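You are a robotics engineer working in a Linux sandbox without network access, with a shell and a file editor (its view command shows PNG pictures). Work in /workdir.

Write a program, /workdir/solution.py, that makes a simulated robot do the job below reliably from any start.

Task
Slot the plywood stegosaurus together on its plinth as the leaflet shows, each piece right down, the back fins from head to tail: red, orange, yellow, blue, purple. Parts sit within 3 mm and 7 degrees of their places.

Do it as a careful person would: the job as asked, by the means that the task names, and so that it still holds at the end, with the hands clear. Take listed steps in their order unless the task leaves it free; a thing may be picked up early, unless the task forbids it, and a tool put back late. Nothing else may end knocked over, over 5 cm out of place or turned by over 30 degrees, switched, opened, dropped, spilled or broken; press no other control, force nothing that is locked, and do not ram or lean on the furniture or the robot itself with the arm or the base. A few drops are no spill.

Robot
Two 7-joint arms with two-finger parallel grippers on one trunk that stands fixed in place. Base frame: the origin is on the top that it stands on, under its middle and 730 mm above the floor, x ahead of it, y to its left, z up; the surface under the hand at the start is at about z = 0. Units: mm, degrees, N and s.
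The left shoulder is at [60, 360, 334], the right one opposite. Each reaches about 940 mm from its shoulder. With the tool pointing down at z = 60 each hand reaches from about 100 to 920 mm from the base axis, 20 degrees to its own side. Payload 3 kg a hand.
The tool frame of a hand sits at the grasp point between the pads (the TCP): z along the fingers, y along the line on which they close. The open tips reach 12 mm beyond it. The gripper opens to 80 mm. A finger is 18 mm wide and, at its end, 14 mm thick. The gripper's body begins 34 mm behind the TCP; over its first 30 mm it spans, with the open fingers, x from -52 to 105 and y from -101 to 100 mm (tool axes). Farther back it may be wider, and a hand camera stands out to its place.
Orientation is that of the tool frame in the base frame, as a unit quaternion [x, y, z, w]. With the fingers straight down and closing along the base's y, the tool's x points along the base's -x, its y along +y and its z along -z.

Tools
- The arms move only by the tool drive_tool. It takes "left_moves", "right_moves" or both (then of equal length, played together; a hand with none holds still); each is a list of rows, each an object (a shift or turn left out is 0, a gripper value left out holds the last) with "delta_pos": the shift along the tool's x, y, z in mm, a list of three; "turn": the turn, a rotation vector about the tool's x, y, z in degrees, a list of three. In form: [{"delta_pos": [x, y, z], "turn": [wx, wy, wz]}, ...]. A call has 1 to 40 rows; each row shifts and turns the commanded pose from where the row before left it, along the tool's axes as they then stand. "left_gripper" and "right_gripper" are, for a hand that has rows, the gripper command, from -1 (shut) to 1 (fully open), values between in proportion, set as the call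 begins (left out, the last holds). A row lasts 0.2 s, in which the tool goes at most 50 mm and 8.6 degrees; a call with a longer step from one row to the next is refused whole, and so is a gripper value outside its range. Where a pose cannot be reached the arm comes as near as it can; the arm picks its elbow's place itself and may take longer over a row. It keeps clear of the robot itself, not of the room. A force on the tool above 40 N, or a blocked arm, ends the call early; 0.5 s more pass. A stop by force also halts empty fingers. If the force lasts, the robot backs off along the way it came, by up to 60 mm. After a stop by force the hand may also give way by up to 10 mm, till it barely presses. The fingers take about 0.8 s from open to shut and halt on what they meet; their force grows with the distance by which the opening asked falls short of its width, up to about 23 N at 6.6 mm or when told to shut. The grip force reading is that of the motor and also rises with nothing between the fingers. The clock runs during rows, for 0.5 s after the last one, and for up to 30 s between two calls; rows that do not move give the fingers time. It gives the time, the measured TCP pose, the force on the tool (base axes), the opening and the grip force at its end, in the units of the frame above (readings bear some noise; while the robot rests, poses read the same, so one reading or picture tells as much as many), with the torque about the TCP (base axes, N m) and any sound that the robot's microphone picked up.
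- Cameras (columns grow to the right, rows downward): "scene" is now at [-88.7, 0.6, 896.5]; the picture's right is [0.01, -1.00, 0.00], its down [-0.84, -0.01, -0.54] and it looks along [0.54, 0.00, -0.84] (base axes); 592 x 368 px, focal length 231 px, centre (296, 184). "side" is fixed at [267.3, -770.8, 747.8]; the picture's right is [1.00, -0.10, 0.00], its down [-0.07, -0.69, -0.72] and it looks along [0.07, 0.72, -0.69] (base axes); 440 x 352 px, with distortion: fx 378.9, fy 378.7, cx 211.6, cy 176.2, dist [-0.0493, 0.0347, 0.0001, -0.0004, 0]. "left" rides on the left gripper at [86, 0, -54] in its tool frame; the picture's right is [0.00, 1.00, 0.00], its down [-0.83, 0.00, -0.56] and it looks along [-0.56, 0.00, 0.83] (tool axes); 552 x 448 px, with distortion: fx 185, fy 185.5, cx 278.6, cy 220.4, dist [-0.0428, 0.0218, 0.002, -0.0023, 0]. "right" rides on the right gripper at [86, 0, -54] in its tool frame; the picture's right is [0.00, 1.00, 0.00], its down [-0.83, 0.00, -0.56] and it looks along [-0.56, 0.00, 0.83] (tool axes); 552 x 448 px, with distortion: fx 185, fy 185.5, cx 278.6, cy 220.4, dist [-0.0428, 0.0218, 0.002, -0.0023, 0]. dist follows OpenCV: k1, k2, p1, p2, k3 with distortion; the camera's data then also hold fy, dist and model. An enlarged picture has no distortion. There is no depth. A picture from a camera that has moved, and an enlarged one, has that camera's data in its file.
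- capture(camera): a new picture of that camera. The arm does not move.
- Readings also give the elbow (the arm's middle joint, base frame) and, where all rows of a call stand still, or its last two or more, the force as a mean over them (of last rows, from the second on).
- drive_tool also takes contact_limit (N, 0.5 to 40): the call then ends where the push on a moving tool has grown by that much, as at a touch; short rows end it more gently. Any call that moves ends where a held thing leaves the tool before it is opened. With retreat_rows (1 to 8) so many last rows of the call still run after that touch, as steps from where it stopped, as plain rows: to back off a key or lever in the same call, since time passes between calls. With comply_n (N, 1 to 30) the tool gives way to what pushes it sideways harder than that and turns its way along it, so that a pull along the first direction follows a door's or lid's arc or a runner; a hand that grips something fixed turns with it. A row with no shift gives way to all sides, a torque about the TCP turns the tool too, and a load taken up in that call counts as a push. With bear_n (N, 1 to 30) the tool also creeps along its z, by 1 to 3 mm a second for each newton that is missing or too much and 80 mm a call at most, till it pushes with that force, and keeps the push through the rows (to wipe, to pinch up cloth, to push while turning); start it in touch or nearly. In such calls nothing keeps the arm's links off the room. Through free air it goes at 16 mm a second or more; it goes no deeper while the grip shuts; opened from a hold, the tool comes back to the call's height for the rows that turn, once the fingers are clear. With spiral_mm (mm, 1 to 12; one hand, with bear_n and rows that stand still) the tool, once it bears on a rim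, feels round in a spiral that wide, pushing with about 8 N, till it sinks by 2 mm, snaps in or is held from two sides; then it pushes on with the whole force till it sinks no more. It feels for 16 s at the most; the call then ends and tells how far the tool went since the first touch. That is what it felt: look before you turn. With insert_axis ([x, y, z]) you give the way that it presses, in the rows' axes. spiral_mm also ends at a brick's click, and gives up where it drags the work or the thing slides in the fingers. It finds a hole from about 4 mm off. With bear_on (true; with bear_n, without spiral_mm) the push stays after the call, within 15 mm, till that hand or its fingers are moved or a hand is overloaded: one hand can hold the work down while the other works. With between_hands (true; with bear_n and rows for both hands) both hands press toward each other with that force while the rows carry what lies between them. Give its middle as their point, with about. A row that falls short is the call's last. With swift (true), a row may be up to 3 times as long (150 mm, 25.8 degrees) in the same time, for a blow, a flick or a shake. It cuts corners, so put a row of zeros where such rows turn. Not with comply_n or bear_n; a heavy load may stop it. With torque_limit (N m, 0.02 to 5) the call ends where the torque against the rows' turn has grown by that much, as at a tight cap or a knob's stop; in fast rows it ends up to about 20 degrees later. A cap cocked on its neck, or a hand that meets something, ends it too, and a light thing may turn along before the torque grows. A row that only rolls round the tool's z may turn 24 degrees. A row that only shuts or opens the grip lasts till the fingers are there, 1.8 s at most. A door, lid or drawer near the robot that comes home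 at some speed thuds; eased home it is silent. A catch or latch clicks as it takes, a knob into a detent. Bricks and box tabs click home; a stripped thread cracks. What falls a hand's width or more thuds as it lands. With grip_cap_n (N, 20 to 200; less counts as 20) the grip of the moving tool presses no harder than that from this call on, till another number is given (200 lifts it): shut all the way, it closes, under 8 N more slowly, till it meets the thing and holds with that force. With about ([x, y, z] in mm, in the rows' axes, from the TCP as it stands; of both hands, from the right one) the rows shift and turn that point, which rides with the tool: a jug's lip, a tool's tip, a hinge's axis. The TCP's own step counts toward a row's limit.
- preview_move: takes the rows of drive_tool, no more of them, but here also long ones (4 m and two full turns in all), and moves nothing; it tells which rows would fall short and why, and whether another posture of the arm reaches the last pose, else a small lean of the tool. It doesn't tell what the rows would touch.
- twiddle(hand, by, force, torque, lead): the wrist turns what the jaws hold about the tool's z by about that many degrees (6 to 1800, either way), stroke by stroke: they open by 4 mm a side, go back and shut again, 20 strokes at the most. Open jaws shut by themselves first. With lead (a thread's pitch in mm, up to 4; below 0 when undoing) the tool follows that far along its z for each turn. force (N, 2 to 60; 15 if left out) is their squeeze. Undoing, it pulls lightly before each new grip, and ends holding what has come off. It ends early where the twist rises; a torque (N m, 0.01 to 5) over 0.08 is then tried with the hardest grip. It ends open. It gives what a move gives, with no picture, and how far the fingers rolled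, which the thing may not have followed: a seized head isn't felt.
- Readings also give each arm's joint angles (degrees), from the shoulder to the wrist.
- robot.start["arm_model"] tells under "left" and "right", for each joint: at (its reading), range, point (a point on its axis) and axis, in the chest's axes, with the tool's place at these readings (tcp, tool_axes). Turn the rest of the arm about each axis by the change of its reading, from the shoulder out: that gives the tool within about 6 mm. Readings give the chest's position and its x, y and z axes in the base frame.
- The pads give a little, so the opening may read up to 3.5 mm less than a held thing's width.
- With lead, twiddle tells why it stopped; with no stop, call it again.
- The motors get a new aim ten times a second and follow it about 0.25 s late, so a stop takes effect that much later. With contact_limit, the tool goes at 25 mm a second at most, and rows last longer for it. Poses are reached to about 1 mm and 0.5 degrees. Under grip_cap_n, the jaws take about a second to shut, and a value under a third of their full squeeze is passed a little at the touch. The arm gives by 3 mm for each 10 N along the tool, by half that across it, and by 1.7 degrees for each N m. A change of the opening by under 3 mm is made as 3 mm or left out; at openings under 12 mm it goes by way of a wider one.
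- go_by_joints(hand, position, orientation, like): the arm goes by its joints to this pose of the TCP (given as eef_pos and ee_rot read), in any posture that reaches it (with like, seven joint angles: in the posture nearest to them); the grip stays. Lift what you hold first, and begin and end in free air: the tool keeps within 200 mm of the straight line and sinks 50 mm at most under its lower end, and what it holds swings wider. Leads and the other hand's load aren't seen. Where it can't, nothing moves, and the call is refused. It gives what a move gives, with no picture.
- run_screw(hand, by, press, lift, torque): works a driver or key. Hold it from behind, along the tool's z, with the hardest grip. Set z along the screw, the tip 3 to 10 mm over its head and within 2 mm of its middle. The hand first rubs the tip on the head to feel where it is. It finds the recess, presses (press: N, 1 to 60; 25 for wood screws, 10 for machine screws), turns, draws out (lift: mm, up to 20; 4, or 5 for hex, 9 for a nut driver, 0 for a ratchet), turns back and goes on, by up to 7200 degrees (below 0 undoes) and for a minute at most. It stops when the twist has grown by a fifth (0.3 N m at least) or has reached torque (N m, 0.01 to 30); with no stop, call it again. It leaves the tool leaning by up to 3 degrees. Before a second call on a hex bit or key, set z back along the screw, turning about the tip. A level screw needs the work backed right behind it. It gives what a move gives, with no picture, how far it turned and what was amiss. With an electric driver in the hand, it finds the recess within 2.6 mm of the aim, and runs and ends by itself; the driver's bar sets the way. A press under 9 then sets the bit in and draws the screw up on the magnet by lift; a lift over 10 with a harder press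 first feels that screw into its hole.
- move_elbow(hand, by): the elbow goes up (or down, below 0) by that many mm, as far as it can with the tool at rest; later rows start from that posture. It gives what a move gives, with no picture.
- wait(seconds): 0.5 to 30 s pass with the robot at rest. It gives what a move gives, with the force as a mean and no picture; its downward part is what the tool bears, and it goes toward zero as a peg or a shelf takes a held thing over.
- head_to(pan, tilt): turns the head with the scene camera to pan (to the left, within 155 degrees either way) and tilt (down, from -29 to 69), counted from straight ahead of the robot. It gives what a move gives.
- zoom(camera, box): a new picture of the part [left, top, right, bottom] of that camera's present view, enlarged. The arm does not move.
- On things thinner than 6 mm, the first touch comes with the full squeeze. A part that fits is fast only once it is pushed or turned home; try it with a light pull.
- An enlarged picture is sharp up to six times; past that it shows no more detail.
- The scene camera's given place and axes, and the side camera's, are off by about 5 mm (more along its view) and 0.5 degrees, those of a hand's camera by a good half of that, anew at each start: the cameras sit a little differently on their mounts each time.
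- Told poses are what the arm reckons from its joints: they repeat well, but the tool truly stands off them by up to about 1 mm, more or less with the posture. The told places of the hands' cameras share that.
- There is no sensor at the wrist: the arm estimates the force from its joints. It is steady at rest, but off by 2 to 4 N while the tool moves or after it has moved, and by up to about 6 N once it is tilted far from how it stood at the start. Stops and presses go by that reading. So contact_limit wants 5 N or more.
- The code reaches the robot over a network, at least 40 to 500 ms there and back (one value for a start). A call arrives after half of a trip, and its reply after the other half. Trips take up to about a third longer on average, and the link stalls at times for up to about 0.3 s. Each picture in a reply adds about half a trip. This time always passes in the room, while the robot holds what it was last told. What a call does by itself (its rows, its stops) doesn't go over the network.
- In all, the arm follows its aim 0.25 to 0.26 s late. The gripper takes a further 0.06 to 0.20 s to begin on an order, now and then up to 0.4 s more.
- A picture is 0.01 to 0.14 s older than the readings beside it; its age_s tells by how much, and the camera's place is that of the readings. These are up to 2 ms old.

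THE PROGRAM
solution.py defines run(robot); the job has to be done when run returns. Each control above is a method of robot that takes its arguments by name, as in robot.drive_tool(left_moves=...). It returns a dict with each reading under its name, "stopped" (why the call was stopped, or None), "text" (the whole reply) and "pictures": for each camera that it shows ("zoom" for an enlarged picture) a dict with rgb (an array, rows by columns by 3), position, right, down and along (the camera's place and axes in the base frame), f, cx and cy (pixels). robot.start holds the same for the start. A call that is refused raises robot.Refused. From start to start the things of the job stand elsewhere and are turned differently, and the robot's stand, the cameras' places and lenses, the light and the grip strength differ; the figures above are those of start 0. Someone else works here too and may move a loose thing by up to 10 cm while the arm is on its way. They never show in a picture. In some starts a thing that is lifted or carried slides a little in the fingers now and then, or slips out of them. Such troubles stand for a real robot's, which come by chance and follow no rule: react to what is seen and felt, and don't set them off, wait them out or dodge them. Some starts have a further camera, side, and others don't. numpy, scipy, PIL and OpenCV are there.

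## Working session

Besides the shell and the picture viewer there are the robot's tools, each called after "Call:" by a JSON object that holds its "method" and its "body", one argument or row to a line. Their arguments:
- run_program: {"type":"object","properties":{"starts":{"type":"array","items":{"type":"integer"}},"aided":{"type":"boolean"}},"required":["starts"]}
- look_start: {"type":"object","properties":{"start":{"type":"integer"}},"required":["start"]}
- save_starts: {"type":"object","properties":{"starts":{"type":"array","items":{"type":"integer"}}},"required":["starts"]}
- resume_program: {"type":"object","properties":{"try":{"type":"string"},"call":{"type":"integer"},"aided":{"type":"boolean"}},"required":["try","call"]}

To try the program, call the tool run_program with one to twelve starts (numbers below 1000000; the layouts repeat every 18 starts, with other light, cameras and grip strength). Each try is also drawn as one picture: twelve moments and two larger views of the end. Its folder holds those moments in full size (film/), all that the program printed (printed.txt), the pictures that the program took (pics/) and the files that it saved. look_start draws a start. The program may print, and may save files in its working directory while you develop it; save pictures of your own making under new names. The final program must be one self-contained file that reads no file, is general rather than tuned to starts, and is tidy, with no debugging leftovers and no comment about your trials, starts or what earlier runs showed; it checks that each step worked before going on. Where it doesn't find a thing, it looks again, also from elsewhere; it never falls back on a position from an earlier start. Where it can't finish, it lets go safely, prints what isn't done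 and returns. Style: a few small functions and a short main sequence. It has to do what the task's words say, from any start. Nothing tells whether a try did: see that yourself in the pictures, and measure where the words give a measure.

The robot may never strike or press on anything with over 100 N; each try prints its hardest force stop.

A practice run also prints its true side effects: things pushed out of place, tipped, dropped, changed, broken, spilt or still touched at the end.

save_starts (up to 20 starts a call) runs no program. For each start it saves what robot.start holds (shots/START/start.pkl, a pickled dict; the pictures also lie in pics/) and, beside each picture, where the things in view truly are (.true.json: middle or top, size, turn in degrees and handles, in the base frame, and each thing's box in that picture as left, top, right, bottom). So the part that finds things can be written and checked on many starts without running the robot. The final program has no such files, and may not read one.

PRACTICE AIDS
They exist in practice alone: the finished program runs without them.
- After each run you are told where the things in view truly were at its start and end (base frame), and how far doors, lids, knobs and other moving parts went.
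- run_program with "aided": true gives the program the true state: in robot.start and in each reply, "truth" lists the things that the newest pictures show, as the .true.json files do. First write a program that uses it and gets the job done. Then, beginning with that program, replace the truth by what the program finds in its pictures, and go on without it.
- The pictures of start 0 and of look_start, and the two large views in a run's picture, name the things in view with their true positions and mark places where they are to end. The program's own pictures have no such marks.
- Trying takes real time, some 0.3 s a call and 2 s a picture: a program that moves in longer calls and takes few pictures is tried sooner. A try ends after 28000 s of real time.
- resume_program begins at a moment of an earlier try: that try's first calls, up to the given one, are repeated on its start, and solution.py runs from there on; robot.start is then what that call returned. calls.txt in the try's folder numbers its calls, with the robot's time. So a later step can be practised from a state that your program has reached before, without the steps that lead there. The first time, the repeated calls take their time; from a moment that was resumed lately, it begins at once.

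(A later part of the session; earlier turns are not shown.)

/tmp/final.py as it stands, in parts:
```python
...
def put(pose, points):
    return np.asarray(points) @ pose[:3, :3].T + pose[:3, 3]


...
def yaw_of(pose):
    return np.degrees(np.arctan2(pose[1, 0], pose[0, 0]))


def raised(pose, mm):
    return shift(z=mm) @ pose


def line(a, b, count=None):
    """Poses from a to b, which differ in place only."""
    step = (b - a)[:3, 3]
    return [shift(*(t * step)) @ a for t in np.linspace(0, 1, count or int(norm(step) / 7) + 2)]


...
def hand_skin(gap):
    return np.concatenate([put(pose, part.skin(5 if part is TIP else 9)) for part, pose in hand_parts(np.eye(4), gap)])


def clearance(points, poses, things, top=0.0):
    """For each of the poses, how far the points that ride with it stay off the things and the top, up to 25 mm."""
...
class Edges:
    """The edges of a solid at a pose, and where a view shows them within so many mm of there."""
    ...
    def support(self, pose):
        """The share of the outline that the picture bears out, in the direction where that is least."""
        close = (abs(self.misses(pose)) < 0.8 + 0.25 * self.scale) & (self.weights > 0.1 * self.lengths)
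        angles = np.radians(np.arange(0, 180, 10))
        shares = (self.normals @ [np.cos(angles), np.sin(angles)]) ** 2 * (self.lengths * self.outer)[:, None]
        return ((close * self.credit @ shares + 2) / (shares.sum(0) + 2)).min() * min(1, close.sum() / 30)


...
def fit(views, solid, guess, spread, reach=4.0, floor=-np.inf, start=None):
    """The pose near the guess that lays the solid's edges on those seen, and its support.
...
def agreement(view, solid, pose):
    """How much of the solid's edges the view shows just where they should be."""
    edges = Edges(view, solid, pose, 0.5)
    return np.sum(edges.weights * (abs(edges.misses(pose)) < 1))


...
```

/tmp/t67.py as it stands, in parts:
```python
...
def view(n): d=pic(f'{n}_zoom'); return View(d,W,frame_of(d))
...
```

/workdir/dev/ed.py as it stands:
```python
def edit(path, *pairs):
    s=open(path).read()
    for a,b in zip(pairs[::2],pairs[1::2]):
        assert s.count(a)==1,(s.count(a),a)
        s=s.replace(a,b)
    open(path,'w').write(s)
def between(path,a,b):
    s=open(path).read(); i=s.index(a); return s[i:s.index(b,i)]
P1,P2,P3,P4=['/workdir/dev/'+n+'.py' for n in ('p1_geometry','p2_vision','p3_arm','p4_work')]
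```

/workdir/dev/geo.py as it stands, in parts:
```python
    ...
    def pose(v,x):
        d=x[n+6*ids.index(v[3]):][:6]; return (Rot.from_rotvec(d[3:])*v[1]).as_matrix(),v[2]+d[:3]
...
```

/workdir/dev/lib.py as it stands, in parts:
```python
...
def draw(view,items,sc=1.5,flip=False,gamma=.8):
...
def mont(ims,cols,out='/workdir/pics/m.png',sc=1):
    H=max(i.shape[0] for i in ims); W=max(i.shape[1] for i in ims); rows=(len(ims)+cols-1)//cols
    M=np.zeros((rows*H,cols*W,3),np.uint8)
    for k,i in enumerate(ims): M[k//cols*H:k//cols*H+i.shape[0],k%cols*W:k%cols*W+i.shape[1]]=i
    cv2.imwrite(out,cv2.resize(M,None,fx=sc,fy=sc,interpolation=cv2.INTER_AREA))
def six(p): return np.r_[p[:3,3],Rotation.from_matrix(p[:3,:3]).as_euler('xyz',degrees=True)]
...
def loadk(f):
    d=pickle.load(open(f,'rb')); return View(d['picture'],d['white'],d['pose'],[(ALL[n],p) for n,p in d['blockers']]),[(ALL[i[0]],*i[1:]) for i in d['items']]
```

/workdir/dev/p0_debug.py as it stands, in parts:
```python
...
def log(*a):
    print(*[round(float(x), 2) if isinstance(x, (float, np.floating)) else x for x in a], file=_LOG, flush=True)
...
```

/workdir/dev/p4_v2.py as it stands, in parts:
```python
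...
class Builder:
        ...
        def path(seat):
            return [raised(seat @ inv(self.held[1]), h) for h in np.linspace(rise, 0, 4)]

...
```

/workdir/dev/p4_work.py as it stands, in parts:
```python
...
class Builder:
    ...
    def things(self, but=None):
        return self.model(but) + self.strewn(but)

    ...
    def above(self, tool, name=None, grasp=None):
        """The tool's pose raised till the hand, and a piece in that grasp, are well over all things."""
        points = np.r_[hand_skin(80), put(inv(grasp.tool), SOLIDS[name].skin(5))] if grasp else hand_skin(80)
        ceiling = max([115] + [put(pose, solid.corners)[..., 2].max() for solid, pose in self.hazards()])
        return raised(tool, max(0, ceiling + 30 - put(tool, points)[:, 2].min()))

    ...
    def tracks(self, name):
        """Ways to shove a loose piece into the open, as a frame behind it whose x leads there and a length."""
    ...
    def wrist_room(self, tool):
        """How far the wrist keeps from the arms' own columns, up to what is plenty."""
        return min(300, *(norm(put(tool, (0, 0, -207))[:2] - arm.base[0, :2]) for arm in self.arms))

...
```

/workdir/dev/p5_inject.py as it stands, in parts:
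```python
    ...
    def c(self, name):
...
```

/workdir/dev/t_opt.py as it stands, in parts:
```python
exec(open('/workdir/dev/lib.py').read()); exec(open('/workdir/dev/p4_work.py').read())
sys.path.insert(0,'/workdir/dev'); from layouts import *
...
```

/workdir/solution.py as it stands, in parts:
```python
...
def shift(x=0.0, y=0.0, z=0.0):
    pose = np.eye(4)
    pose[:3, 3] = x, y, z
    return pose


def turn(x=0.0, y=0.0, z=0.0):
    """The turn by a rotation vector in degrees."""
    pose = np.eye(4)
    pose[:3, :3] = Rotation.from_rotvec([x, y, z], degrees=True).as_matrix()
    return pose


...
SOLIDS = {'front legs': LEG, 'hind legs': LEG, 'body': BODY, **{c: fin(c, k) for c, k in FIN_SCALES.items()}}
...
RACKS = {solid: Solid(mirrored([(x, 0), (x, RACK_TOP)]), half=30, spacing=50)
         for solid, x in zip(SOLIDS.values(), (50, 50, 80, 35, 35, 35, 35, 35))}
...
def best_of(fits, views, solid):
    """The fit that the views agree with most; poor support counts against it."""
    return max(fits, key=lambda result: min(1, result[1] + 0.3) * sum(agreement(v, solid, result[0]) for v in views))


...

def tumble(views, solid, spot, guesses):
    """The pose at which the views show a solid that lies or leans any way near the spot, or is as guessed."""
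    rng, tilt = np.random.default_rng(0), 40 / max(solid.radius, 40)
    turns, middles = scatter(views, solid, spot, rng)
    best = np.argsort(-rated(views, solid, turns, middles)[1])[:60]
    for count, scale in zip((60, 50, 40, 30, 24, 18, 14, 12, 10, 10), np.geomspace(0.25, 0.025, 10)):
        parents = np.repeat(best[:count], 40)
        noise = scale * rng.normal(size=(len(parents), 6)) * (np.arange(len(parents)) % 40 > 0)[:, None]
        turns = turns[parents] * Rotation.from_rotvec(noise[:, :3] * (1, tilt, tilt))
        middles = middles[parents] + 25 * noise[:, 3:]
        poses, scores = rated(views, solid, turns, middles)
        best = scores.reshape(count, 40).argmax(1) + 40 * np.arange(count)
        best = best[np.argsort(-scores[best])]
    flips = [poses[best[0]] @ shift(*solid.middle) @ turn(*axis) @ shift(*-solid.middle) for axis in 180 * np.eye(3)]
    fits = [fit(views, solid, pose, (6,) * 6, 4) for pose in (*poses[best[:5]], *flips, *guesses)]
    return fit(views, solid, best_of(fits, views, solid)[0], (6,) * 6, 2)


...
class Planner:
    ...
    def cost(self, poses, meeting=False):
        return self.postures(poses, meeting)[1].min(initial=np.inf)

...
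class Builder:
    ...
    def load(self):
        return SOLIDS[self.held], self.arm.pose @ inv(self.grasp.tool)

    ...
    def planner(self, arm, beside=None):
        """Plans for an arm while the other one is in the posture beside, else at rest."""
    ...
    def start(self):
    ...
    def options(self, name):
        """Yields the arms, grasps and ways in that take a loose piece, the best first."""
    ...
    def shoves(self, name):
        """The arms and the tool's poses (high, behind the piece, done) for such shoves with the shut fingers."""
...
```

Call:
{"method": "run_program", "body": {
  "starts": [204,205,206,207]
}}

```text
start 204: the program ran to its end; ended at 1529 s after 940 calls; force stops 1, the hardest at 40 N; side effects: none; picture: runs/054_start204/film.png
truly, at the start (base frame, mm): leg piece middle [309.0, 113.0, 62.0], turned 10.0 degrees; leg piece middle [319.0, 58.0, 62.0], turned 10.0 degrees; stegosaurus body middle [409.0, -97.0, 57.0], turned -90.0 degrees; red back fin middle [216.0, -433.0, 38.0], turned -18.0 degrees; orange back fin middle [176.0, -559.0, 42.0], turned -18.0 degrees; yellow back fin middle [203.0, -475.0, 46.0], turned -18.0 degrees; blue back fin middle [229.0, -391.0, 44.0], turned -18.0 degrees; purple back fin middle [189.0, -517.0, 40.0], turned -18.0 degrees; stegosaurus leaflet middle [594.0, 84.0, 133.0], turned -93.0 degrees; star type block middle [140.0, -930.0, 12.0], turned -90.0 degrees; body rack middle [409.0, -94.0, 12.0], turned 0.0 degrees; letter o type block middle [240.0, -930.0, 12.0], turned -90.0 degrees; letter t type block middle [140.0, -1005.0, 12.0], turned -90.0 degrees; star type block middle [240.0, -1005.0, 12.0], turned -90.0 degrees; leg rack middle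 [314.0, 86.0, 12.0], turned -80.0 degrees; slate plinth middle [290.0, -150.0, 15.0], turned -90.0 degrees
truly, at the end (base frame, mm): leg piece middle [290.0, -200.0, 66.0], turned 0.0 degrees; leg piece middle [290.0, -100.0, 66.0], turned 0.0 degrees; stegosaurus body middle [290.0, -152.0, 120.0], turned -90.0 degrees; red back fin middle [290.0, -66.0, 136.0], turned 0.0 degrees; orange back fin middle [290.0, -108.0, 159.0], turned 0.0 degrees; yellow back fin middle [290.0, -150.0, 169.0], turned 0.0 degrees; blue back fin middle [290.0, -192.0, 161.0], turned 0.0 degrees; purple back fin middle [167.0, -490.0, 5.0], turned -97.0 degrees; fin rack middle [232.0, -478.0, 12.0], turned -97.0 degrees
Setback purple - injected drop
LOST purple [ 210. -523.  276.]
Setback purple - it had to be shoved into the open
Setback purple - it had to be shoved into the open
Setback purple - it had to be shoved into the open
The purple fin has to wait: no hand gets at it
The purple fin has to wait: no hand gets at it
The purple fin has to wait: no hand gets at it
Not seated: purple

start 205: the program ran to its end; ended at 1627 s after 1201 calls; force stops 0; side effects: none; picture: runs/054_start205/film.png
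truly, at the start (base frame, mm): leg piece middle [235.0, 192.0, 62.0], turned 26.0 degrees; leg piece middle [259.0, 141.0, 62.0], turned 26.0 degrees; stegosaurus body middle [382.0, 28.0, 57.0], turned -94.0 degrees; red back fin middle [314.0, -324.0, 38.0], turned -5.0 degrees; orange back fin middle [302.0, -456.0, 42.0], turned -5.0 degrees; yellow back fin middle [310.0, -368.0, 46.0], turned -5.0 degrees; blue back fin middle [318.0, -280.0, 44.0], turned -5.0 degrees; purple back fin middle [306.0, -412.0, 40.0], turned -5.0 degrees; body rack middle [382.0, 31.0, 12.0], turned -4.0 degrees; stegosaurus leaflet middle [555.0, 227.0, 133.0], turned -89.0 degrees; fin rack middle [310.0, -368.0, 12.0], turned -95.0 degrees; slate plinth middle [240.0, -50.0, 15.0], turned -90.0 degrees; leg rack middle [247.0, 166.0, 12.0], turned -64.0 degrees
truly, at the end (base frame, mm): leg piece middle [240.0, -100.0, 66.0], turned 0.0 degrees; leg piece middle [240.0, 0.0, 66.0], turned 0.0 degrees; stegosaurus body middle [239.0, -53.0, 120.0], turned -90.0 degrees; red back fin middle [240.0, 34.0, 136.0], turned 179.0 degrees; orange back fin middle [240.0, -8.0, 159.0], turned 180.0 degrees; yellow back fin middle [240.0, -50.0, 169.0], turned 0.0 degrees; blue back fin middle [240.0, -93.0, 161.0], turned 180.0 degrees; purple back fin middle [239.0, -134.0, 138.0], turned 0.0 degrees; letter p type block middle [290.0, -830.0, 12.0], turned -90.0 degrees; letter o type block middle [190.0, -830.0, 12.0], turned -90.0 degrees; fin rack middle [310.0, -367.0, 12.0], turned -95.0 degrees; letter d type block middle [290.0, -905.0, 12.0], turned -90.0 degrees
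Setback red - injected drop
LOST red [ 353. -245.  238.]
Setback red - it had to be shoved into the open
Setback red - it had to be shoved into the open
Setback red - it had to be shoved into the open
The red fin has to wait: no hand gets at it
Setback orange - injected drop
LOST orange [ 322. -456.  240.]
Setback blue - injected drop
LOST blue [ 312. -178.  277.]
Setback blue - it had to be shoved into the open
The stegosaurus is built.

start 206: the program ran to its end; ended at 935 s after 743 calls; force stops 0; side effects: none; picture: runs/054_start206/film.png
truly, at the start (base frame, mm): leg piece middle [257.0, 372.0, 62.0], turned 21.0 degrees; leg piece middle [277.0, 320.0, 62.0], turned 21.0 degrees; stegosaurus body middle [446.0, -44.0, 57.0], turned -102.0 degrees; red back fin middle [252.0, -175.0, 38.0], turned 26.0 degrees; orange back fin middle [311.0, -294.0, 42.0], turned 26.0 degrees; yellow back fin middle [272.0, -215.0, 46.0], turned 26.0 degrees; blue back fin middle [233.0, -136.0, 44.0], turned 26.0 degrees; purple back fin middle [291.0, -254.0, 40.0], turned 26.0 degrees; stegosaurus leaflet middle [558.0, 365.0, 133.0], turned -92.0 degrees; body rack middle [447.0, -41.0, 12.0], turned -12.0 degrees; fin rack middle [272.0, -215.0, 12.0], turned -64.0 degrees; slate plinth middle [290.0, 50.0, 15.0], turned -90.0 degrees
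truly, at the end (base frame, mm): leg piece middle [290.0, 0.0, 66.0], turned 0.0 degrees; leg piece middle [290.0, 100.0, 66.0], turned 180.0 degrees; stegosaurus body middle [290.0, 47.0, 120.0], turned -90.0 degrees; red back fin middle [291.0, 134.0, 136.0], turned 180.0 degrees; orange back fin middle [290.0, 92.0, 159.0], turned -1.0 degrees; yellow back fin middle [290.0, 50.0, 169.0], turned 179.0 degrees; blue back fin middle [290.0, 8.0, 161.0], turned 180.0 degrees; purple back fin middle [290.0, -34.0, 138.0], turned 0.0 degrees; letter p type block middle [340.0, -730.0, 12.0], turned -90.0 degrees; letter o type block middle [240.0, -730.0, 12.0], turned -90.0 degrees; letter d type block middle [340.0, -805.0, 12.0], turned -90.0 degrees; star type block middle [240.0, -805.0, 12.0], turned -90.0 degrees; star type block middle [140.0, -730.0, 12.0], turned -90.0 degrees; letter n type block middle [340.0, -880.0, 12.0], turned -90.0 degrees; letter t type block middle [140.0, -805.0, 12.0], turned -90.0 degrees; stegosaurus leaflet middle [558.0, 365.0, 133.0], turned -92.0 degrees
Setback red - injected drop
LOST red [307. 134. 234.]
Setback yellow - injected drop
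LOST yellow [308.  50. 259.]
The yellow fin has to wait: no hand gets at it
The stegosaurus is built.

start 207: the program ran to its end; ended at 1027 s after 799 calls; force stops 0; side effects: none; picture: runs/054_start207/film.png
truly, at the start (base frame, mm): leg piece middle [325.0, 344.0, 62.0], turned 1.0 degrees; leg piece middle [326.0, 288.0, 62.0], turned 1.0 degrees; stegosaurus body middle [419.0, 57.0, 57.0], turned -82.0 degrees; red back fin middle [249.0, -233.0, 38.0], turned 13.0 degrees; orange back fin middle [279.0, -362.0, 42.0], turned 13.0 degrees; yellow back fin middle [259.0, -276.0, 46.0], turned 13.0 degrees; blue back fin middle [239.0, -191.0, 44.0], turned 13.0 degrees; purple back fin middle [269.0, -319.0, 40.0], turned 13.0 degrees; stegosaurus leaflet middle [581.0, 277.0, 133.0], turned -91.0 degrees; body rack middle [419.0, 59.0, 12.0], turned 8.0 degrees; leg rack middle [325.0, 316.0, 12.0], turned -89.0 degrees; slate plinth middle [290.0, 50.0, 15.0], turned -90.0 degrees; fin rack middle [259.0, -276.0, 12.0], turned -77.0 degrees
truly, at the end (base frame, mm): leg piece middle [290.0, 100.0, 66.0], turned 0.0 degrees; leg piece middle [290.0, 0.0, 66.0], turned 0.0 degrees; stegosaurus body middle [290.0, 48.0, 120.0], turned -91.0 degrees; red back fin middle [291.0, 134.0, 136.0], turned 0.0 degrees; orange back fin middle [291.0, 92.0, 159.0], turned -1.0 degrees; yellow back fin middle [290.0, 50.0, 169.0], turned -1.0 degrees; blue back fin middle [290.0, 9.0, 161.0], turned -1.0 degrees; purple back fin middle [288.0, -34.0, 138.0], turned 179.0 degrees; letter p type block middle [340.0, -730.0, 12.0], turned -90.0 degrees; letter o type block middle [240.0, -730.0, 12.0], turned -90.0 degrees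; letter d type block middle [340.0, -805.0, 12.0], turned -90.0 degrees; star type block middle [240.0, -805.0, 12.0], turned -90.0 degrees; star type block middle [140.0, -730.0, 12.0], turned -90.0 degrees; letter n type block middle [340.0, -880.0, 12.0], turned -90.0 degrees; letter t type block middle [140.0, -805.0, 12.0], turned -90.0 degrees; letter u type block middle [240.0, -880.0, 12.0], turned -90.0 degrees
Setback purple - injected drop
LOST purple [ 290. -312.  279.]
Setback purple - it had to be shoved into the open
The stegosaurus is built.
```

```bash
cd /workdir; python dev/strip.py; for k in 204 205 206 207; do echo == $k; grep -E "INJECT|TUMBLE|SHOVE|shoved|STOP|TROUBLE|SET DOWN|options|BARRED" runs/054_start$k/log.txt | cut -c1-200 | sed 's/(the readings are from after the stop); the commanded pose is now the measured one//' | uniq | head -60; done
```

```text
unused var band _floor
1653 lines
== 204
INJECT purple top [ 209.5 -523.3  275.7]
TROUBLE purple injected drop [ 209.5 -523.3  275.6] 0.0
  TUMBLE [ 149.68 -525.35   24.88  116.9    -0.26 -107.45] [ 126.12 -518.     12.35] 0.99
options purple 0 []
SHOVE purple right [ 115.09 -564.78   24.12 -180.    -38.     75.  ] [ 9.84 36.71]
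  shoved [ 0.17 -1.42 -1.82] [ 1.6 -3.3  1.8]
TROUBLE purple it had to be shoved into the open [ 115.1 -565.3  245.9] 0.0
  TUMBLE [ 153.81 -505.09    0.27   90.1     0.32 -107.87] [ 127.47 -496.6     0.22] 0.99
options purple 0 []
SHOVE purple right [  75.12 -495.98   17.03  180.    -38.     60.  ] [38.  0.]
SHOVE purple right [  74.5  -495.81   17.03  180.    -38.     90.  ] [38.  0.]
    STOP right stopped in row 8 (right hand): the force on the tool passed its limit at 40 N  [ 112.9 -497.8   18.9] 1
  shoved [ 0.4  -1.99  1.87] [ 0.  -2.2  1.1]
TROUBLE purple it had to be shoved into the open [  73.9 -495.1   22.7] 0.0
  TUMBLE [ 166.67 -507.2    -0.36  -89.11   -0.4    72.75] [ 140.25 -499.      0.07] 0.99
INJECT shove purple
SHOVE purple right [  87.99 -498.44   17.03  180.    -38.     60.  ] [38.  0.]
SHOVE purple right [  87.72 -512.89   17.03  180.    -38.     75.  ] [36.71  9.84]
  shoved [-0.03 -0.74 -1.53] [-0.3 -2.   1.4]
TROUBLE purple it had to be shoved into the open [  87.8 -513.7  245.6] 0.0
  TUMBLE [ 192.73 -493.96    5.39  -89.21    0.37   82.77] [ 165.28 -490.48    5.77] 1.0
options purple 0 []
== 205
INJECT red way [ 352.8 -245.   238.4]
TROUBLE red injected drop [ 352.6 -245.3  238.3] 0.0
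  TUMBLE [ 338.74 -207.17    4.5   -60.62   -0.88  174.35] [ 336.72 -229.56   17.15] 0.95
INJECT shove red
SHOVE red right [ 380.31 -249.74   26.64 -180.    -52.   -120.  ] [-32.91  19.  ]
  shoved [-0.8  -0.96 -0.34] [ 0.2 -3.9 -1.5]
TROUBLE red it had to be shoved into the open [ 379.1 -250.1  229.4] 0.0
  TUMBLE [ 334.31 -197.26    5.34  -89.84   -0.45  173.14] [ 331.23 -222.87    5.41] 0.93
options red 0 []
SHOVE red right [ 376.18 -232.51   17.03 -180.    -38.   -165.  ] [-36.71   9.84]
  shoved [2.33 0.48 0.67] [ 1.2 -2.9  3.4]
TROUBLE red it had to be shoved into the open [ 378.5 -231.2  224.7] 0.0
  TUMBLE [ 311.2  -191.18    5.34   90.      0.03   -8.02] [ 307.6  -216.73    5.34] 0.88
options red 0 []
SHOVE red right [ 353.44 -224.49   16.01  180.     20.     30.  ] [-32.91  19.  ]
  shoved [ 0.37 -0.01 -1.21] [ 0.  -1.3 -0.6]
TROUBLE red it had to be shoved into the open [ 353.  -225.3  222.3] 0.0
  TUMBLE [ 281.89 -190.35    5.27  -90.15    0.14 -173.98] [ 284.6  -216.01    5.2 ] 0.86
options red 0 []
INJECT orange top [ 321.9 -456.1  239.6]
TROUBLE orange injected drop [ 322.  -456.1  239.6] 0.0
  TUMBLE [ 343.38 -441.57    5.38   90.21    0.18   92.83] [ 373.43 -440.09    5.27] 0.85
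options orange 14 [(54.0, 'r', 26), (56.2, 'r', 66), (56.2, 'r', 66), (56.2, 'r', 66), (56.2, 'r', 66), (56.5, 'r', 26)]
INJECT blue way [ 311.5 -177.8  277.3]
TROUBLE blue injected drop [ 311.5 -177.7  277.1] 0.0
  TUMBLE [ 305.29 -204.41   12.38  -79.94  -21.14 -124.11] [ 332.49 -220.39   17.59] 0.97
INJECT shove blue
SHOVE blue left [ 276.74 -229.55   27.6   180.     20.    -75.  ] [65.68 17.6 ]
  shoved [ 1.18 -1.45  0.2 ] [ 0.9 -0.1  0.2]
TROUBLE blue it had to be shoved into the open [ 277.9 -231.1  254.4] 0.0
  TUMBLE [ 322.4  -196.61    5.48  -89.88   -0.09 -123.74] [ 348.99 -214.36    5.54] 0.96
options blue 22 [(33.0, 'r', 65), (33.0, 'r', 65), (34.3, 'l', 65), (35.4, 'l', 65), (35.5, 'r', 65), (35.5, 'r', 65)]
options red 2 [(60.7, 'l', 53), (60.7, 'l', 53)]
== 206
INJECT red seat [306.7 134.2 234.5]
TROUBLE red injected drop [306.7 134.2 234.4] 0.0
  TUMBLE [290.08 134.02 110.99   0.26   0.03  -0.08] [290.1  133.9  136.78] 0.98
INJECT yellow seat [307.4  50.5 258.9]
TROUBLE yellow injected drop [307.6  50.3 258.7] 0.0
  TUMBLE [ 290.02   33.25  155.64   55.91   -2.57 -178.92] [290.35  61.29 174.6 ] 0.99
INJECT shove yellow
== 207
INJECT purple top [ 290.2 -312.2  278.9]
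TROUBLE purple injected drop [ 290.3 -312.1  278.8] 0.0
  TUMBLE [ 281.87 -427.25    4.84   90.04   -0.31   19.2 ] [ 290.97 -453.38    4.82] 0.94
INJECT shove purple
SHOVE purple right [ 242.32 -463.62   17.03 -180.    -38.    135.  ] [123.64  33.13]
  shoved [-102.76  -25.51    1.27] [-1.8 -0.5  1.6]
TROUBLE purple it had to be shoved into the open [ 242.  -464.7  245.3] 0.0
  TUMBLE [ 294.45 -424.63    4.77   89.71    0.01   19.73] [ 303.8  -450.68    4.91] 0.9
```

View /workdir/runs/054_start204/film.png

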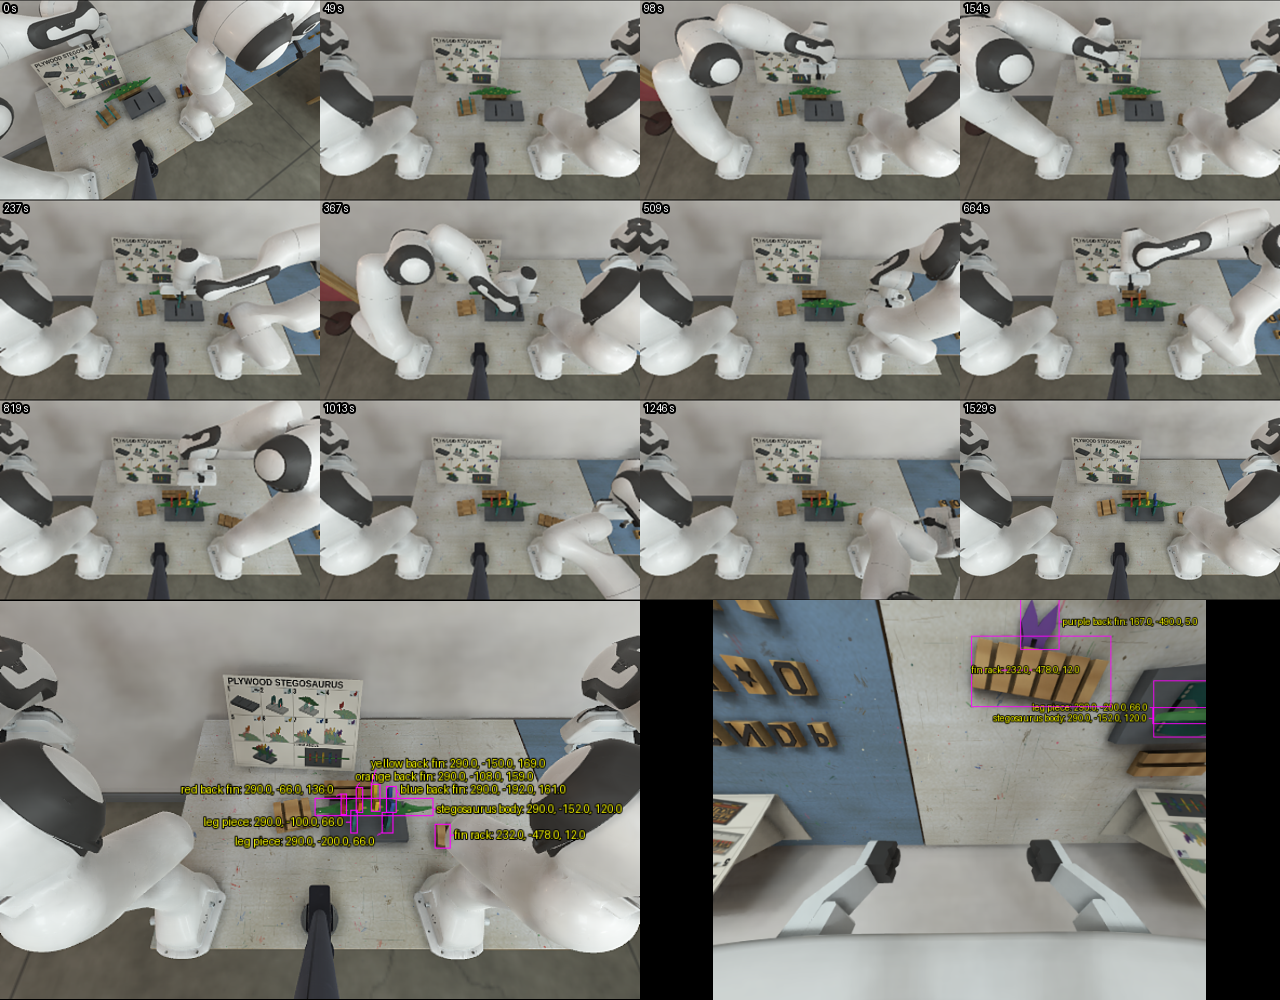

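```bash
cd /workdir; cat > /tmp/t.py <<'EOF'
import re,glob,numpy as np
np.set_printoptions(precision=1,suppress=True,linewidth=200)
Z=[]
for f in sorted(glob.glob('runs/0[3-5]*/log.txt')):
    for l in open(f):
        m=re.match(r'\s+TUMBLE \[(.*?)\] \[(.*?)\] (\S+)',l)
        if m:
            p=np.array(m[1].split(),float); c=np.array(m[2].split(),float); s=float(m[3])
            if s>.65 and abs(abs(p[3])-90)<3 and abs(p[4])<3 and c[2]<12: Z.append((c[2],c[0],c[1],s,f[5:18]))
Z.sort(); print(len(Z), np.percentile([z[0] for z in Z],[0,5,25,50,75,95,100]))
for z in Z[:8]+Z[-6:]: print(z)
EOF
python /tmp/t.py; grep -n -B12 -A3 "153.81 -505.09" runs/054_start204/log.txt | cut -c1-200; ls runs/054_start204/*.pkl | tail -22 | tr '\n' ' '
```

```text
51 [0.1 4.5 4.9 5.2 5.6 5.9 6. ]
(np.float64(0.07), np.float64(140.25), np.float64(-499.0), 0.99, '054_start204/')
(np.float64(0.22), np.float64(127.47), np.float64(-496.6), 0.99, '054_start204/')
(np.float64(4.4), np.float64(581.49), np.float64(-307.92), 0.96, '030_start210/')
(np.float64(4.51), np.float64(298.18), np.float64(-576.15), 0.94, '030_start212/')
(np.float64(4.74), np.float64(427.51), np.float64(-162.49), 0.9, '035_start220/')
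(np.float64(4.82), np.float64(290.97), np.float64(-453.38), 0.94, '054_start207/')
(np.float64(4.84), np.float64(367.8), np.float64(-367.26), 0.97, '030_start210/')
(np.float64(4.85), np.float64(551.45), np.float64(-79.2), 0.9, '034_start217/')
(np.float64(5.77), np.float64(165.28), np.float64(-490.48), 1.0, '054_start204/')
(np.float64(5.81), np.float64(337.18), np.float64(-404.54), 0.95, '030_start204/')
(np.float64(5.84), np.float64(317.62), np.float64(-616.82), 0.8, '031_start214/')
(np.float64(5.87), np.float64(631.73), np.float64(-633.01), 0.94, '037_start222/')
(np.float64(6.0), np.float64(95.9), np.float64(539.01), 0.98, '053_start200/')
(np.float64(6.03), np.float64(343.13), np.float64(-363.12), 0.96, '030_start204/')
208-SHOVE purple right [ 115.09 -564.78   24.12 -180.    -38.     75.  ] [ 9.84 36.71]
209-travel right [ 115.09 -564.78  247.55] cost 0.66 [-15. -80. -71. 158. -33. 101.  71.]
210-  shoved [ 0.17 -1.42 -1.82] [ 1.6 -3.3  1.8]
211-TROUBLE purple it had to be shoved into the open [ 115.1 -565.3  245.9] 0.0
212-travel right [ 248.93 -458.08  247.59] cost 0.24 [ 53. -67. -67. 154. -40. 114.  31.]
213-      (k7)
214-      (k8)
215-  hints [(0.95, array([ 131., -507.])), (0.92, array([ 134., -501.]))]
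216-travel right [ 210.93 -645.64  245.31] cost 3.03 [   0.  -83.  -65.  165.  -72.   83. -133.]
217-travel right [ 130.93 -667.08  245.31] cost 4.8 [ -14.  -84.  -64.  166.  -72.   86. -116.]
218-travel right [ 269.49 -587.08  245.31] cost 7.2 [  11.  -85.  -64.  167.  -69.   81. -150.]
219-travel right [  50.93 -645.64  245.31] cost 16.14 [ -30.  -89.  -61.  170.  -71.   92. -100.]
220:  TUMBLE [ 153.81 -505.09    0.27   90.1     0.32 -107.87] [ 127.47 -496.6     0.22] 0.99
221-      (k9)
222-      (k10)
223-      (k11)
runs/054_start204/k003.pkl runs/054_start204/k004.pkl runs/054_start204/k005.pkl runs/054_start204/k006.pkl runs/054_start204/k009.pkl runs/054_start204/k010.pkl runs/054_start204/k011.pkl runs/054_start204/k012.pkl runs/054_start204/k015.pkl runs/054_start204/k016.pkl runs/054_start204/k017.pkl runs/054_start204/k018.pkl runs/054_start204/k021.pkl runs/054_start204/k022.pkl runs/054_start204/k023.pkl runs/054_start204/k024.pkl 
```

```bash
cd /workdir; cat > /tmp/t.py <<'EOF'
exec(open('/workdir/dev/lib.py').read())
ims=[]
for ks in ((9,10,11,12),(15,16,17,18)):
    V=[loadk(f'runs/054_start204/k{k:03d}.pkl') for k in ks]
    views=[v for v,_ in V]; solid,pose=V[0][1][0]
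    print([v.pose[:3,3].round() for v in views])
    for v in views: ims.append(draw(v,[(solid,pose)],1))
    low=put(pose,solid.corners)[...,2].min()
    print('agree',[round(agreement(v,solid,pose)) for v in views], [round(Edges(v,solid,pose,.5).support(pose),2) for v in views])
    up=raised(pose,-low)
    for spread in ((6,)*6,(6,.3,6,6,6,6)):
        p,s=fit(views,solid,up,spread,4); print(six(p),s,[round(agreement(v,solid,p)) for v in views], [round(Edges(v,solid,p,.5).support(p),2) for v in views])
mont(ims,4,'/tmp/m.png',.8)
EOF
python /tmp/t.py
```

```text
[array([ 248., -707.,  314.]), array([ 132., -739.,  314.]), array([ 332., -622.,  313.]), array([  17., -709.,  314.])]
agree [138, 175, 67, 207] [np.float64(0.99), np.float64(0.95), np.float64(0.33), np.float64(0.89)]
[ 153.81 -505.1     0.29   90.11    0.31 -107.88] 0.9921823569204282 [140, 175, 66, 208] [np.float64(0.99), np.float64(0.95), np.float64(0.29), np.float64(0.91)]
[ 153.77 -506.56    2.46   91.99    0.43 -108.93] 0.9829104553345089 [136, 173, 35, 174] [np.float64(0.98), np.float64(0.96), np.float64(0.18), np.float64(0.72)]
[array([ 259., -705.,  314.]), array([ 343., -620.,  313.]), array([ 143., -736.,  313.]), array([  28., -706.,  314.])]
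agree [102, 55, 129, 142] [np.float64(0.99), np.float64(0.86), np.float64(0.99), np.float64(0.97)]
[ 166.67 -507.2    -0.34  -89.15   -0.41   72.74] 0.9912124269569826 [102, 55, 129, 143] [np.float64(0.99), np.float64(0.88), np.float64(0.99), np.float64(0.97)]
[ 166.59 -507.43    3.2   -94.13   -0.49   72.61] 0.9421995481787563 [88, 51, 116, 94] [np.float64(0.76), np.float64(0.47), np.float64(0.94), np.float64(0.69)]
```

View /tmp/m.png

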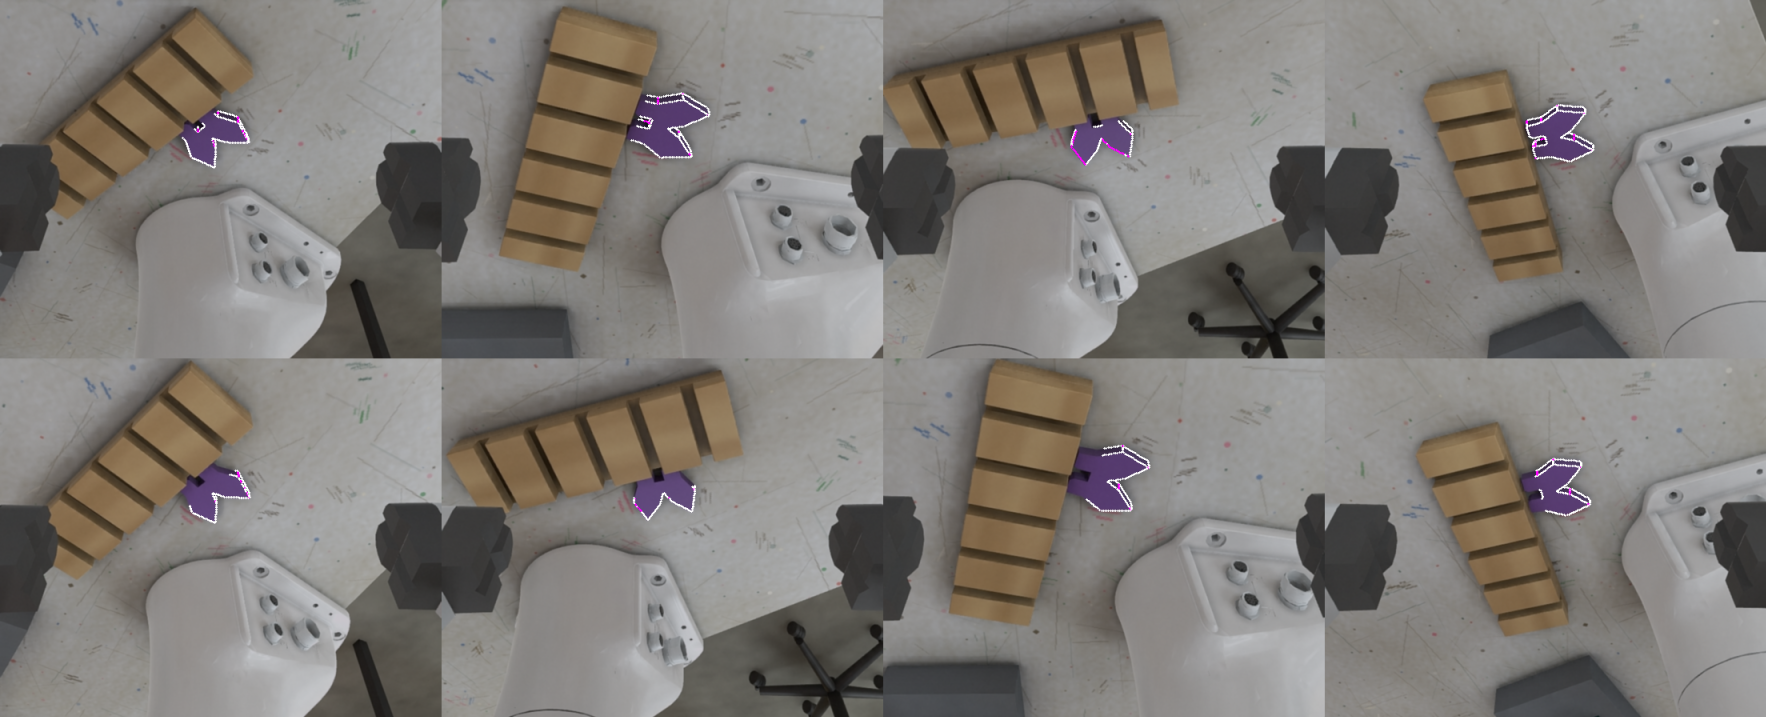

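```bash
cd /workdir; cat > /tmp/e.py <<'EOF'
exec(open('dev/ed.py').read())
edit(P2, '''    return fit(views, solid, best_of(fits, views, solid)[0], (6,) * 6, 2)
''','''    pose, support = fit(views, solid, best_of(fits, views, solid)[0], (6,) * 6, 2)
    return surfaced(pose, solid, np.mean([view.pose[:3, 3] for view in views], 0)), support
''',
'''def tumble(views''','''def surfaced(pose, solid, eye):
    """The pose drawn toward the eye till the solid is out of the top: its distance is what views show worst."""
    back, sunk = eye - put(pose, solid.middle), -min(0, put(pose, solid.corners)[..., 2].min())
    return shift(*(back * sunk / back[2])) @ pose


def tumble(views''')
EOF
python /tmp/e.py; python dev/strip.py; cat > /tmp/t.py <<'EOF'
import sys,time,pickle,glob; sys.path.insert(0,'/workdir')
from solution import *
np.set_printoptions(precision=1,suppress=True,linewidth=200)
def six(p): return np.r_[p[:3,3],Rotation.from_matrix(p[:3,:3]).as_euler('xyz',degrees=True)]
def P(x,y,z,*e):
    m=shift(x,y,z); m[:3,:3]=Rotation.from_euler('xyz',e,degrees=True).as_matrix(); return m
class R: start=pickle.load(open('shots/90/start.pkl','rb'))
b=Builder(R())
b.plinth=shift(290,-150)@turn(z=-90); b.seated=[n for n in SOLIDS if n!='purple']; b.lifted=set(SOLIDS)
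b.racks={n:(RACKS[SOLIDS[n]],shift(x,y)@turn(z=-18)) for n,x,y in (('red',216,-433),('orange',176,-559),('yellow',203,-475),('blue',229,-391),('purple',189,-517))}
b.loose={'purple':surfaced(P(153.81,-505.09,0.27,90.1,0.32,-107.87),SOLIDS['purple'],np.array([182,-694,314]))}
print(six(b.loose['purple']))
for a in b.arms: a.posture=a.rest
t=time.time()
for arm,pose,grasp,way in islice(b.options('purple'),5): print('opt',arm.hand,grasp.width,six(way[2]))
for arm,(top,s,e) in islice(b.shoves('purple'),8):
    print(round(time.time()-t), arm.hand, six(s), (e-s)[:2,3], b.planner(arm).cost([top,s,e]))
EOF
python /tmp/t.py
```

```text
unused var band _floor
1660 lines
[ 154.6 -507.9    4.7   90.1    0.3 -107.9]
8 right [ 118.  -546.4   17.   180.   -38.    45. ] [ 9.8 36.7] 35.1137182202238
12 right [ 100.  -541.4   17.  -180.   -38.    75. ] [ 9.8 36.7] 12.981961253545153
12 right [ 100.6 -541.8   17.   180.   -38.    45. ] [ 9.8 36.7] 37.71619026266695
15 right [ 112.4 -545.2   17.   180.   -38.    60. ] [ 0. 38.] 12.882940836405892
19 right [ 105.3 -545.3   17.  -180.   -38.    75. ] [-9.8 36.7] 13.328247191742117
19 right [ 105.9 -545.6   17.   180.   -38.    45. ] [-9.8 36.7] 27.545537194560644
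```

```bash
cd /workdir; sed -i '/^t=time.time()/,$d' /tmp/t.py; cat >> /tmp/t.py <<'EOF'
name='purple'
hands = np.array([turn(z=yaw) @ turn(y=180 + lean) @ shift(9 * np.sign(lean), 0, -9.5)
                          for lean, yaw in product((0, 20, -20, 38, 52), range(0, 360, 30))])
lab=np.array(list(product((0, 20, -20, 38, 52), range(0, 360, 30))))
arm=b.arms[1]; pl=b.planner(arm)
T=b.tracks(name); print(len(T))
for track,length in T[:25]:
    step=shift(*(length*track[:3,0]))
    c=clearance(hand_skin(0), track@hands, b.things()); out=[]
    for start,l in zip((track@hands)[c>2.5],lab[c>2.5]):
        top=b.above(start)
        if clearance(hand_skin(0), line(top, start), b.things()).min() > 2 and clearance(hand_skin(0), line(start, step @ start), b.things(but=name)).min() > 2:
            out.append((round(pl.cost([top,start,step@start]),1),*l.tolist(),round(b.wrist_room(start))))
    print(track[:3,3],round(yaw_of(track)),length,(c>2.5).sum(),len(out),[tuple(map(float,o)) for o in sorted(out)[:3]])
EOF
python /tmp/t.py
```

```text
[ 154.6 -507.9    4.7   90.1    0.3 -107.9]
117
[ 164.3 -465.4    4. ] -135 38 0 0 []
[ 153.6 -458.7    4. ] -120 38 3 3 [(inf, 0.0, 90.0, 136.0), (inf, 0.0, 270.0, 136.0), (inf, 20.0, 90.0, 200.0)]
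[ 174.5 -474.1    4. ] -150 38 0 0 []
[ 153.6 -458.7    4. ] -120 68 3 3 [(inf, 0.0, 90.0, 136.0), (inf, 0.0, 270.0, 136.0), (inf, 20.0, 90.0, 200.0)]
[ 142.6 -452.     4. ] -105 38 34 34 [(inf, -20.0, 0.0, 104.0), (inf, -20.0, 60.0, 58.0), (inf, -20.0, 90.0, 77.0)]
[ 180.2 -486.3    4. ] -165 38 0 0 []
[ 180.4 -499.9    4. ] 180 38 0 0 []
[ 138.  -449.7    4. ] -120 38 33 33 [(inf, -20.0, 30.0, 82.0), (inf, -20.0, 90.0, 61.0), (inf, -20.0, 120.0, 91.0)]
[ 167.4 -470.7    4. ] -120 38 0 0 []
[ 172.6 -524.6    4. ] 150 38 0 0 []
[ 125.2 -447.3    4. ] -105 38 35 35 [(inf, -20.0, 0.0, 86.0), (inf, -20.0, 30.0, 54.0), (inf, -20.0, 90.0, 70.0)]
[ 177.  -478.1    4. ] -135 38 0 0 []
[ 175. -512.    4.] 165 38 0 0 []
[ 148.  -456.2    4. ] -135 38 19 19 [(inf, -20.0, 120.0, 83.0), (inf, -20.0, 180.0, 149.0), (inf, 0.0, 30.0, 130.0)]
[ 183.5 -489.7    4. ] -150 38 0 0 []
[ 158.  -462.8    4. ] -150 38 0 0 []
[ 158.7 -461.6    4. ] -105 38 0 0 []
[ 117.1 -547.3    4. ] 75 38 31 30 [(35.1, 38.0, 150.0, 278.0), (inf, -20.0, 0.0, 254.0), (inf, -20.0, 180.0, 144.0)]
[ 164.3 -465.4    4. ] -135 68 0 0 []
[ 171.9 -469.9    4. ] -165 38 0 0 []
[ 174.5 -474.1    4. ] -150 68 0 0 []
[ 172.5 -517.9    4. ] 180 38 0 0 []
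[ 166.5 -536.5    4. ] 135 38 0 0 []
[ 167.4 -470.7    4. ] -120 68 0 0 []
[ 142.8 -548.3    4. ] 105 38 0 0 []
```

```bash
cd /workdir; python dev/strip.py; cp solution.py dev/final_v3.py; diff dev/final_v2.py solution.py; awk 'length>121' solution.py
```

```text
unused var band _floor
1660 lines
515a516,521
> def surfaced(pose, solid, eye):
>     """The pose drawn toward the eye till the solid is out of the top: its distance is what views show worst."""
>     back, sunk = eye - put(pose, solid.middle), -min(0, put(pose, solid.corners)[..., 2].min())
>     return shift(*(back * sunk / back[2])) @ pose
> 
> 
531c537,538
<     return fit(views, solid, best_of(fits, views, solid)[0], (6,) * 6, 2)
---
>     pose, support = fit(views, solid, best_of(fits, views, solid)[0], (6,) * 6, 2)
>     return surfaced(pose, solid, np.mean([view.pose[:3, 3] for view in views], 0)), support
743c750
<         own = least_gap(balls[:, 5:], arm.base).min(1)
---
>         forearm, palm = (part.min(1) for part in np.split(least_gap(balls, arm.base), [5, len(LINK_RADII)], 1)[1:])
746,747c753,754
<         clear = np.minimum(least_gap(balls, self.things), z - radius - (115 if passing else 40))
<         links, hand = (part.min(1) for part in np.split(clear, [len(LINK_RADII)], 1))
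---
>         clear = np.array([least_gap(balls, self.things), z - radius - (115 if passing else 40)])
>         links, hand = (part.min(2) for part in np.split(clear, [len(LINK_RADII)], 2))
750,752c757,759
<             (apart, 85, 6), (apart, 130, 40), (trunk, 75, 10), (own, 65, 12), (walls, 50, 5), (leaflet, 20, 20),
<             (links, 20, 4), (hand, 20 if passing else -np.inf, 6), (np.degrees(postures[:, 3]), 60, 8),
<             *((margin, 14, 4) for margin in margins.T))])
---
>             (apart, 85, 6), (apart, 130, 40), (trunk, 75, 10), (forearm, 85, 12), (palm, 65, 12), (walls, 50, 5),
>             (leaflet, 20, 20), (np.degrees(postures[:, 3]), 60, 8), *((margin, 14, 4) for margin in margins.T),
>             *((gap, 20, 4) for gap in links), *((gap, 20 if passing else -np.inf, 6) for gap in hand))])
880,882c887,893
<     """Whether a second hand can come in along its fingers while the first holds the piece, both in its frame."""
<     way = line(second.tool, second.tool @ shift(z=-70))
<     return clearance(hand_skin(second.opening), way, hand_parts(first.tool, first.opening), -np.inf).min() > margin
---
>     """Whether two hands can hold a piece at once, and either come and go along its fingers, both in its frame."""
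>     def keeps_off(hand, gap, back, other):
>         way = line(hand.tool, hand.tool @ shift(z=-back))
>         return clearance(hand_skin(gap), way, hand_parts(other.tool, other.width), -np.inf).min() > margin
> 
>     return (keeps_off(second, second.width, 0, first) and keeps_off(second, second.opening, 70, first)
>             and keeps_off(first, first.opening, 70, second))
963c974
<         self.last_place, self.spoilt, self.refuted, self.lifted = None, [], [], set()
---
>         self.last_place, self.spoilt, self.clashes, self.refuted, self.lifted = None, [], [], [], set()
1000c1011
<         borders = flat[..., 0] - 70, 500 - flat[..., 0], 650 - abs(flat[..., 1])
---
>         borders = flat[..., 0] - 70, 500 - flat[..., 0], 550 - abs(flat[..., 1] - self.plinth[1, 3])
1158c1169
<             poses = placings(view, solid, place, spot - 120, spot + 120, range(yaw - 30, yaw + 31, 5))
---
>             poses = placings(view, solid, place, spot - 120, spot + 120, range(yaw - 60, yaw + 61, 5))
1334a1346,1349
>     def wrist_room(self, tool):
>         """How far the wrist keeps from the arms' own columns, up to what is plenty."""
>         return min(300, *(norm(put(tool, (0, 0, -207))[:2] - arm.base[0, :2]) for arm in self.arms))
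> 
1341c1356,1357
<             for start in (track @ hands)[clearance(hand_skin(0), track @ hands, self.things()) > 2.5]:
---
>             starts = (track @ hands)[clearance(hand_skin(0), track @ hands, self.things()) > 2.5]
>             for start in sorted(starts, key=self.wrist_room, reverse=True):
1343d1358
<                 way = line(start, step @ start) + line(step @ start, step @ top)
1345c1360
<                         and clearance(hand_skin(0), way, self.things(but=name)).min() > 2):
---
>                         and clearance(hand_skin(0), line(start, step @ start), self.things(but=name)).min() > 2):
1350c1365
<         """Shoves a piece that no hand gets at into the open."""
---
>         """Shoves a piece that no hand gets at into the open, and leaves by the way the hand came."""
1358,1359c1373,1375
<                     if arm.slide(start, speed=2, contact_limit=6) and arm.slide(end, speed=5, contact_limit=8):
<                         arm.slide(shift(*(-10 * (end - start)[:3, 3] / norm((end - start)[:3, 3]))) @ end)
---
>                     if arm.slide(start, speed=2, contact_limit=6):
>                         arm.slide(end, speed=5, contact_limit=8)
>                         arm.slide(start, speed=8)
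1372c1388
<                 arm.slide(goal @ shift(z=7), speed=1, contact_limit=6)
---
>                 arm.slide(goal @ shift(z=7), speed=0.5, contact_limit=6)
1428c1444,1445
<             if len(seconds) < 12 and can_share(first, second):
---
>             clashed = any(near(inv(first.tool) @ second.tool, clash, 6, 10) for clash in self.clashes)
>             if len(seconds) < 12 and not clashed and can_share(first, second):
1477a1495
>             self.clashes.append(inv(self.grasp.tool) @ grasp.tool)
1559,1560c1577,1580
<         for spot in (spots[i] for i in np.argsort(-self.room([put(spot, points) for spot in spots]))[:100]):
<             if self.travel(self.arm, [self.above(spot, self.held, self.grasp), spot]):
---
>         freest = (spots[i] for i in np.argsort(-self.room([put(spot, points) for spot in spots]))[:100])
>         ways = [[self.above(spot, self.held, self.grasp), spot] for spot in freest]
>         for limit, way in product((2, TOO_COSTLY), ways):
>             if self.planner(self.arm).cost(way) < limit and self.travel(self.arm, way):
```

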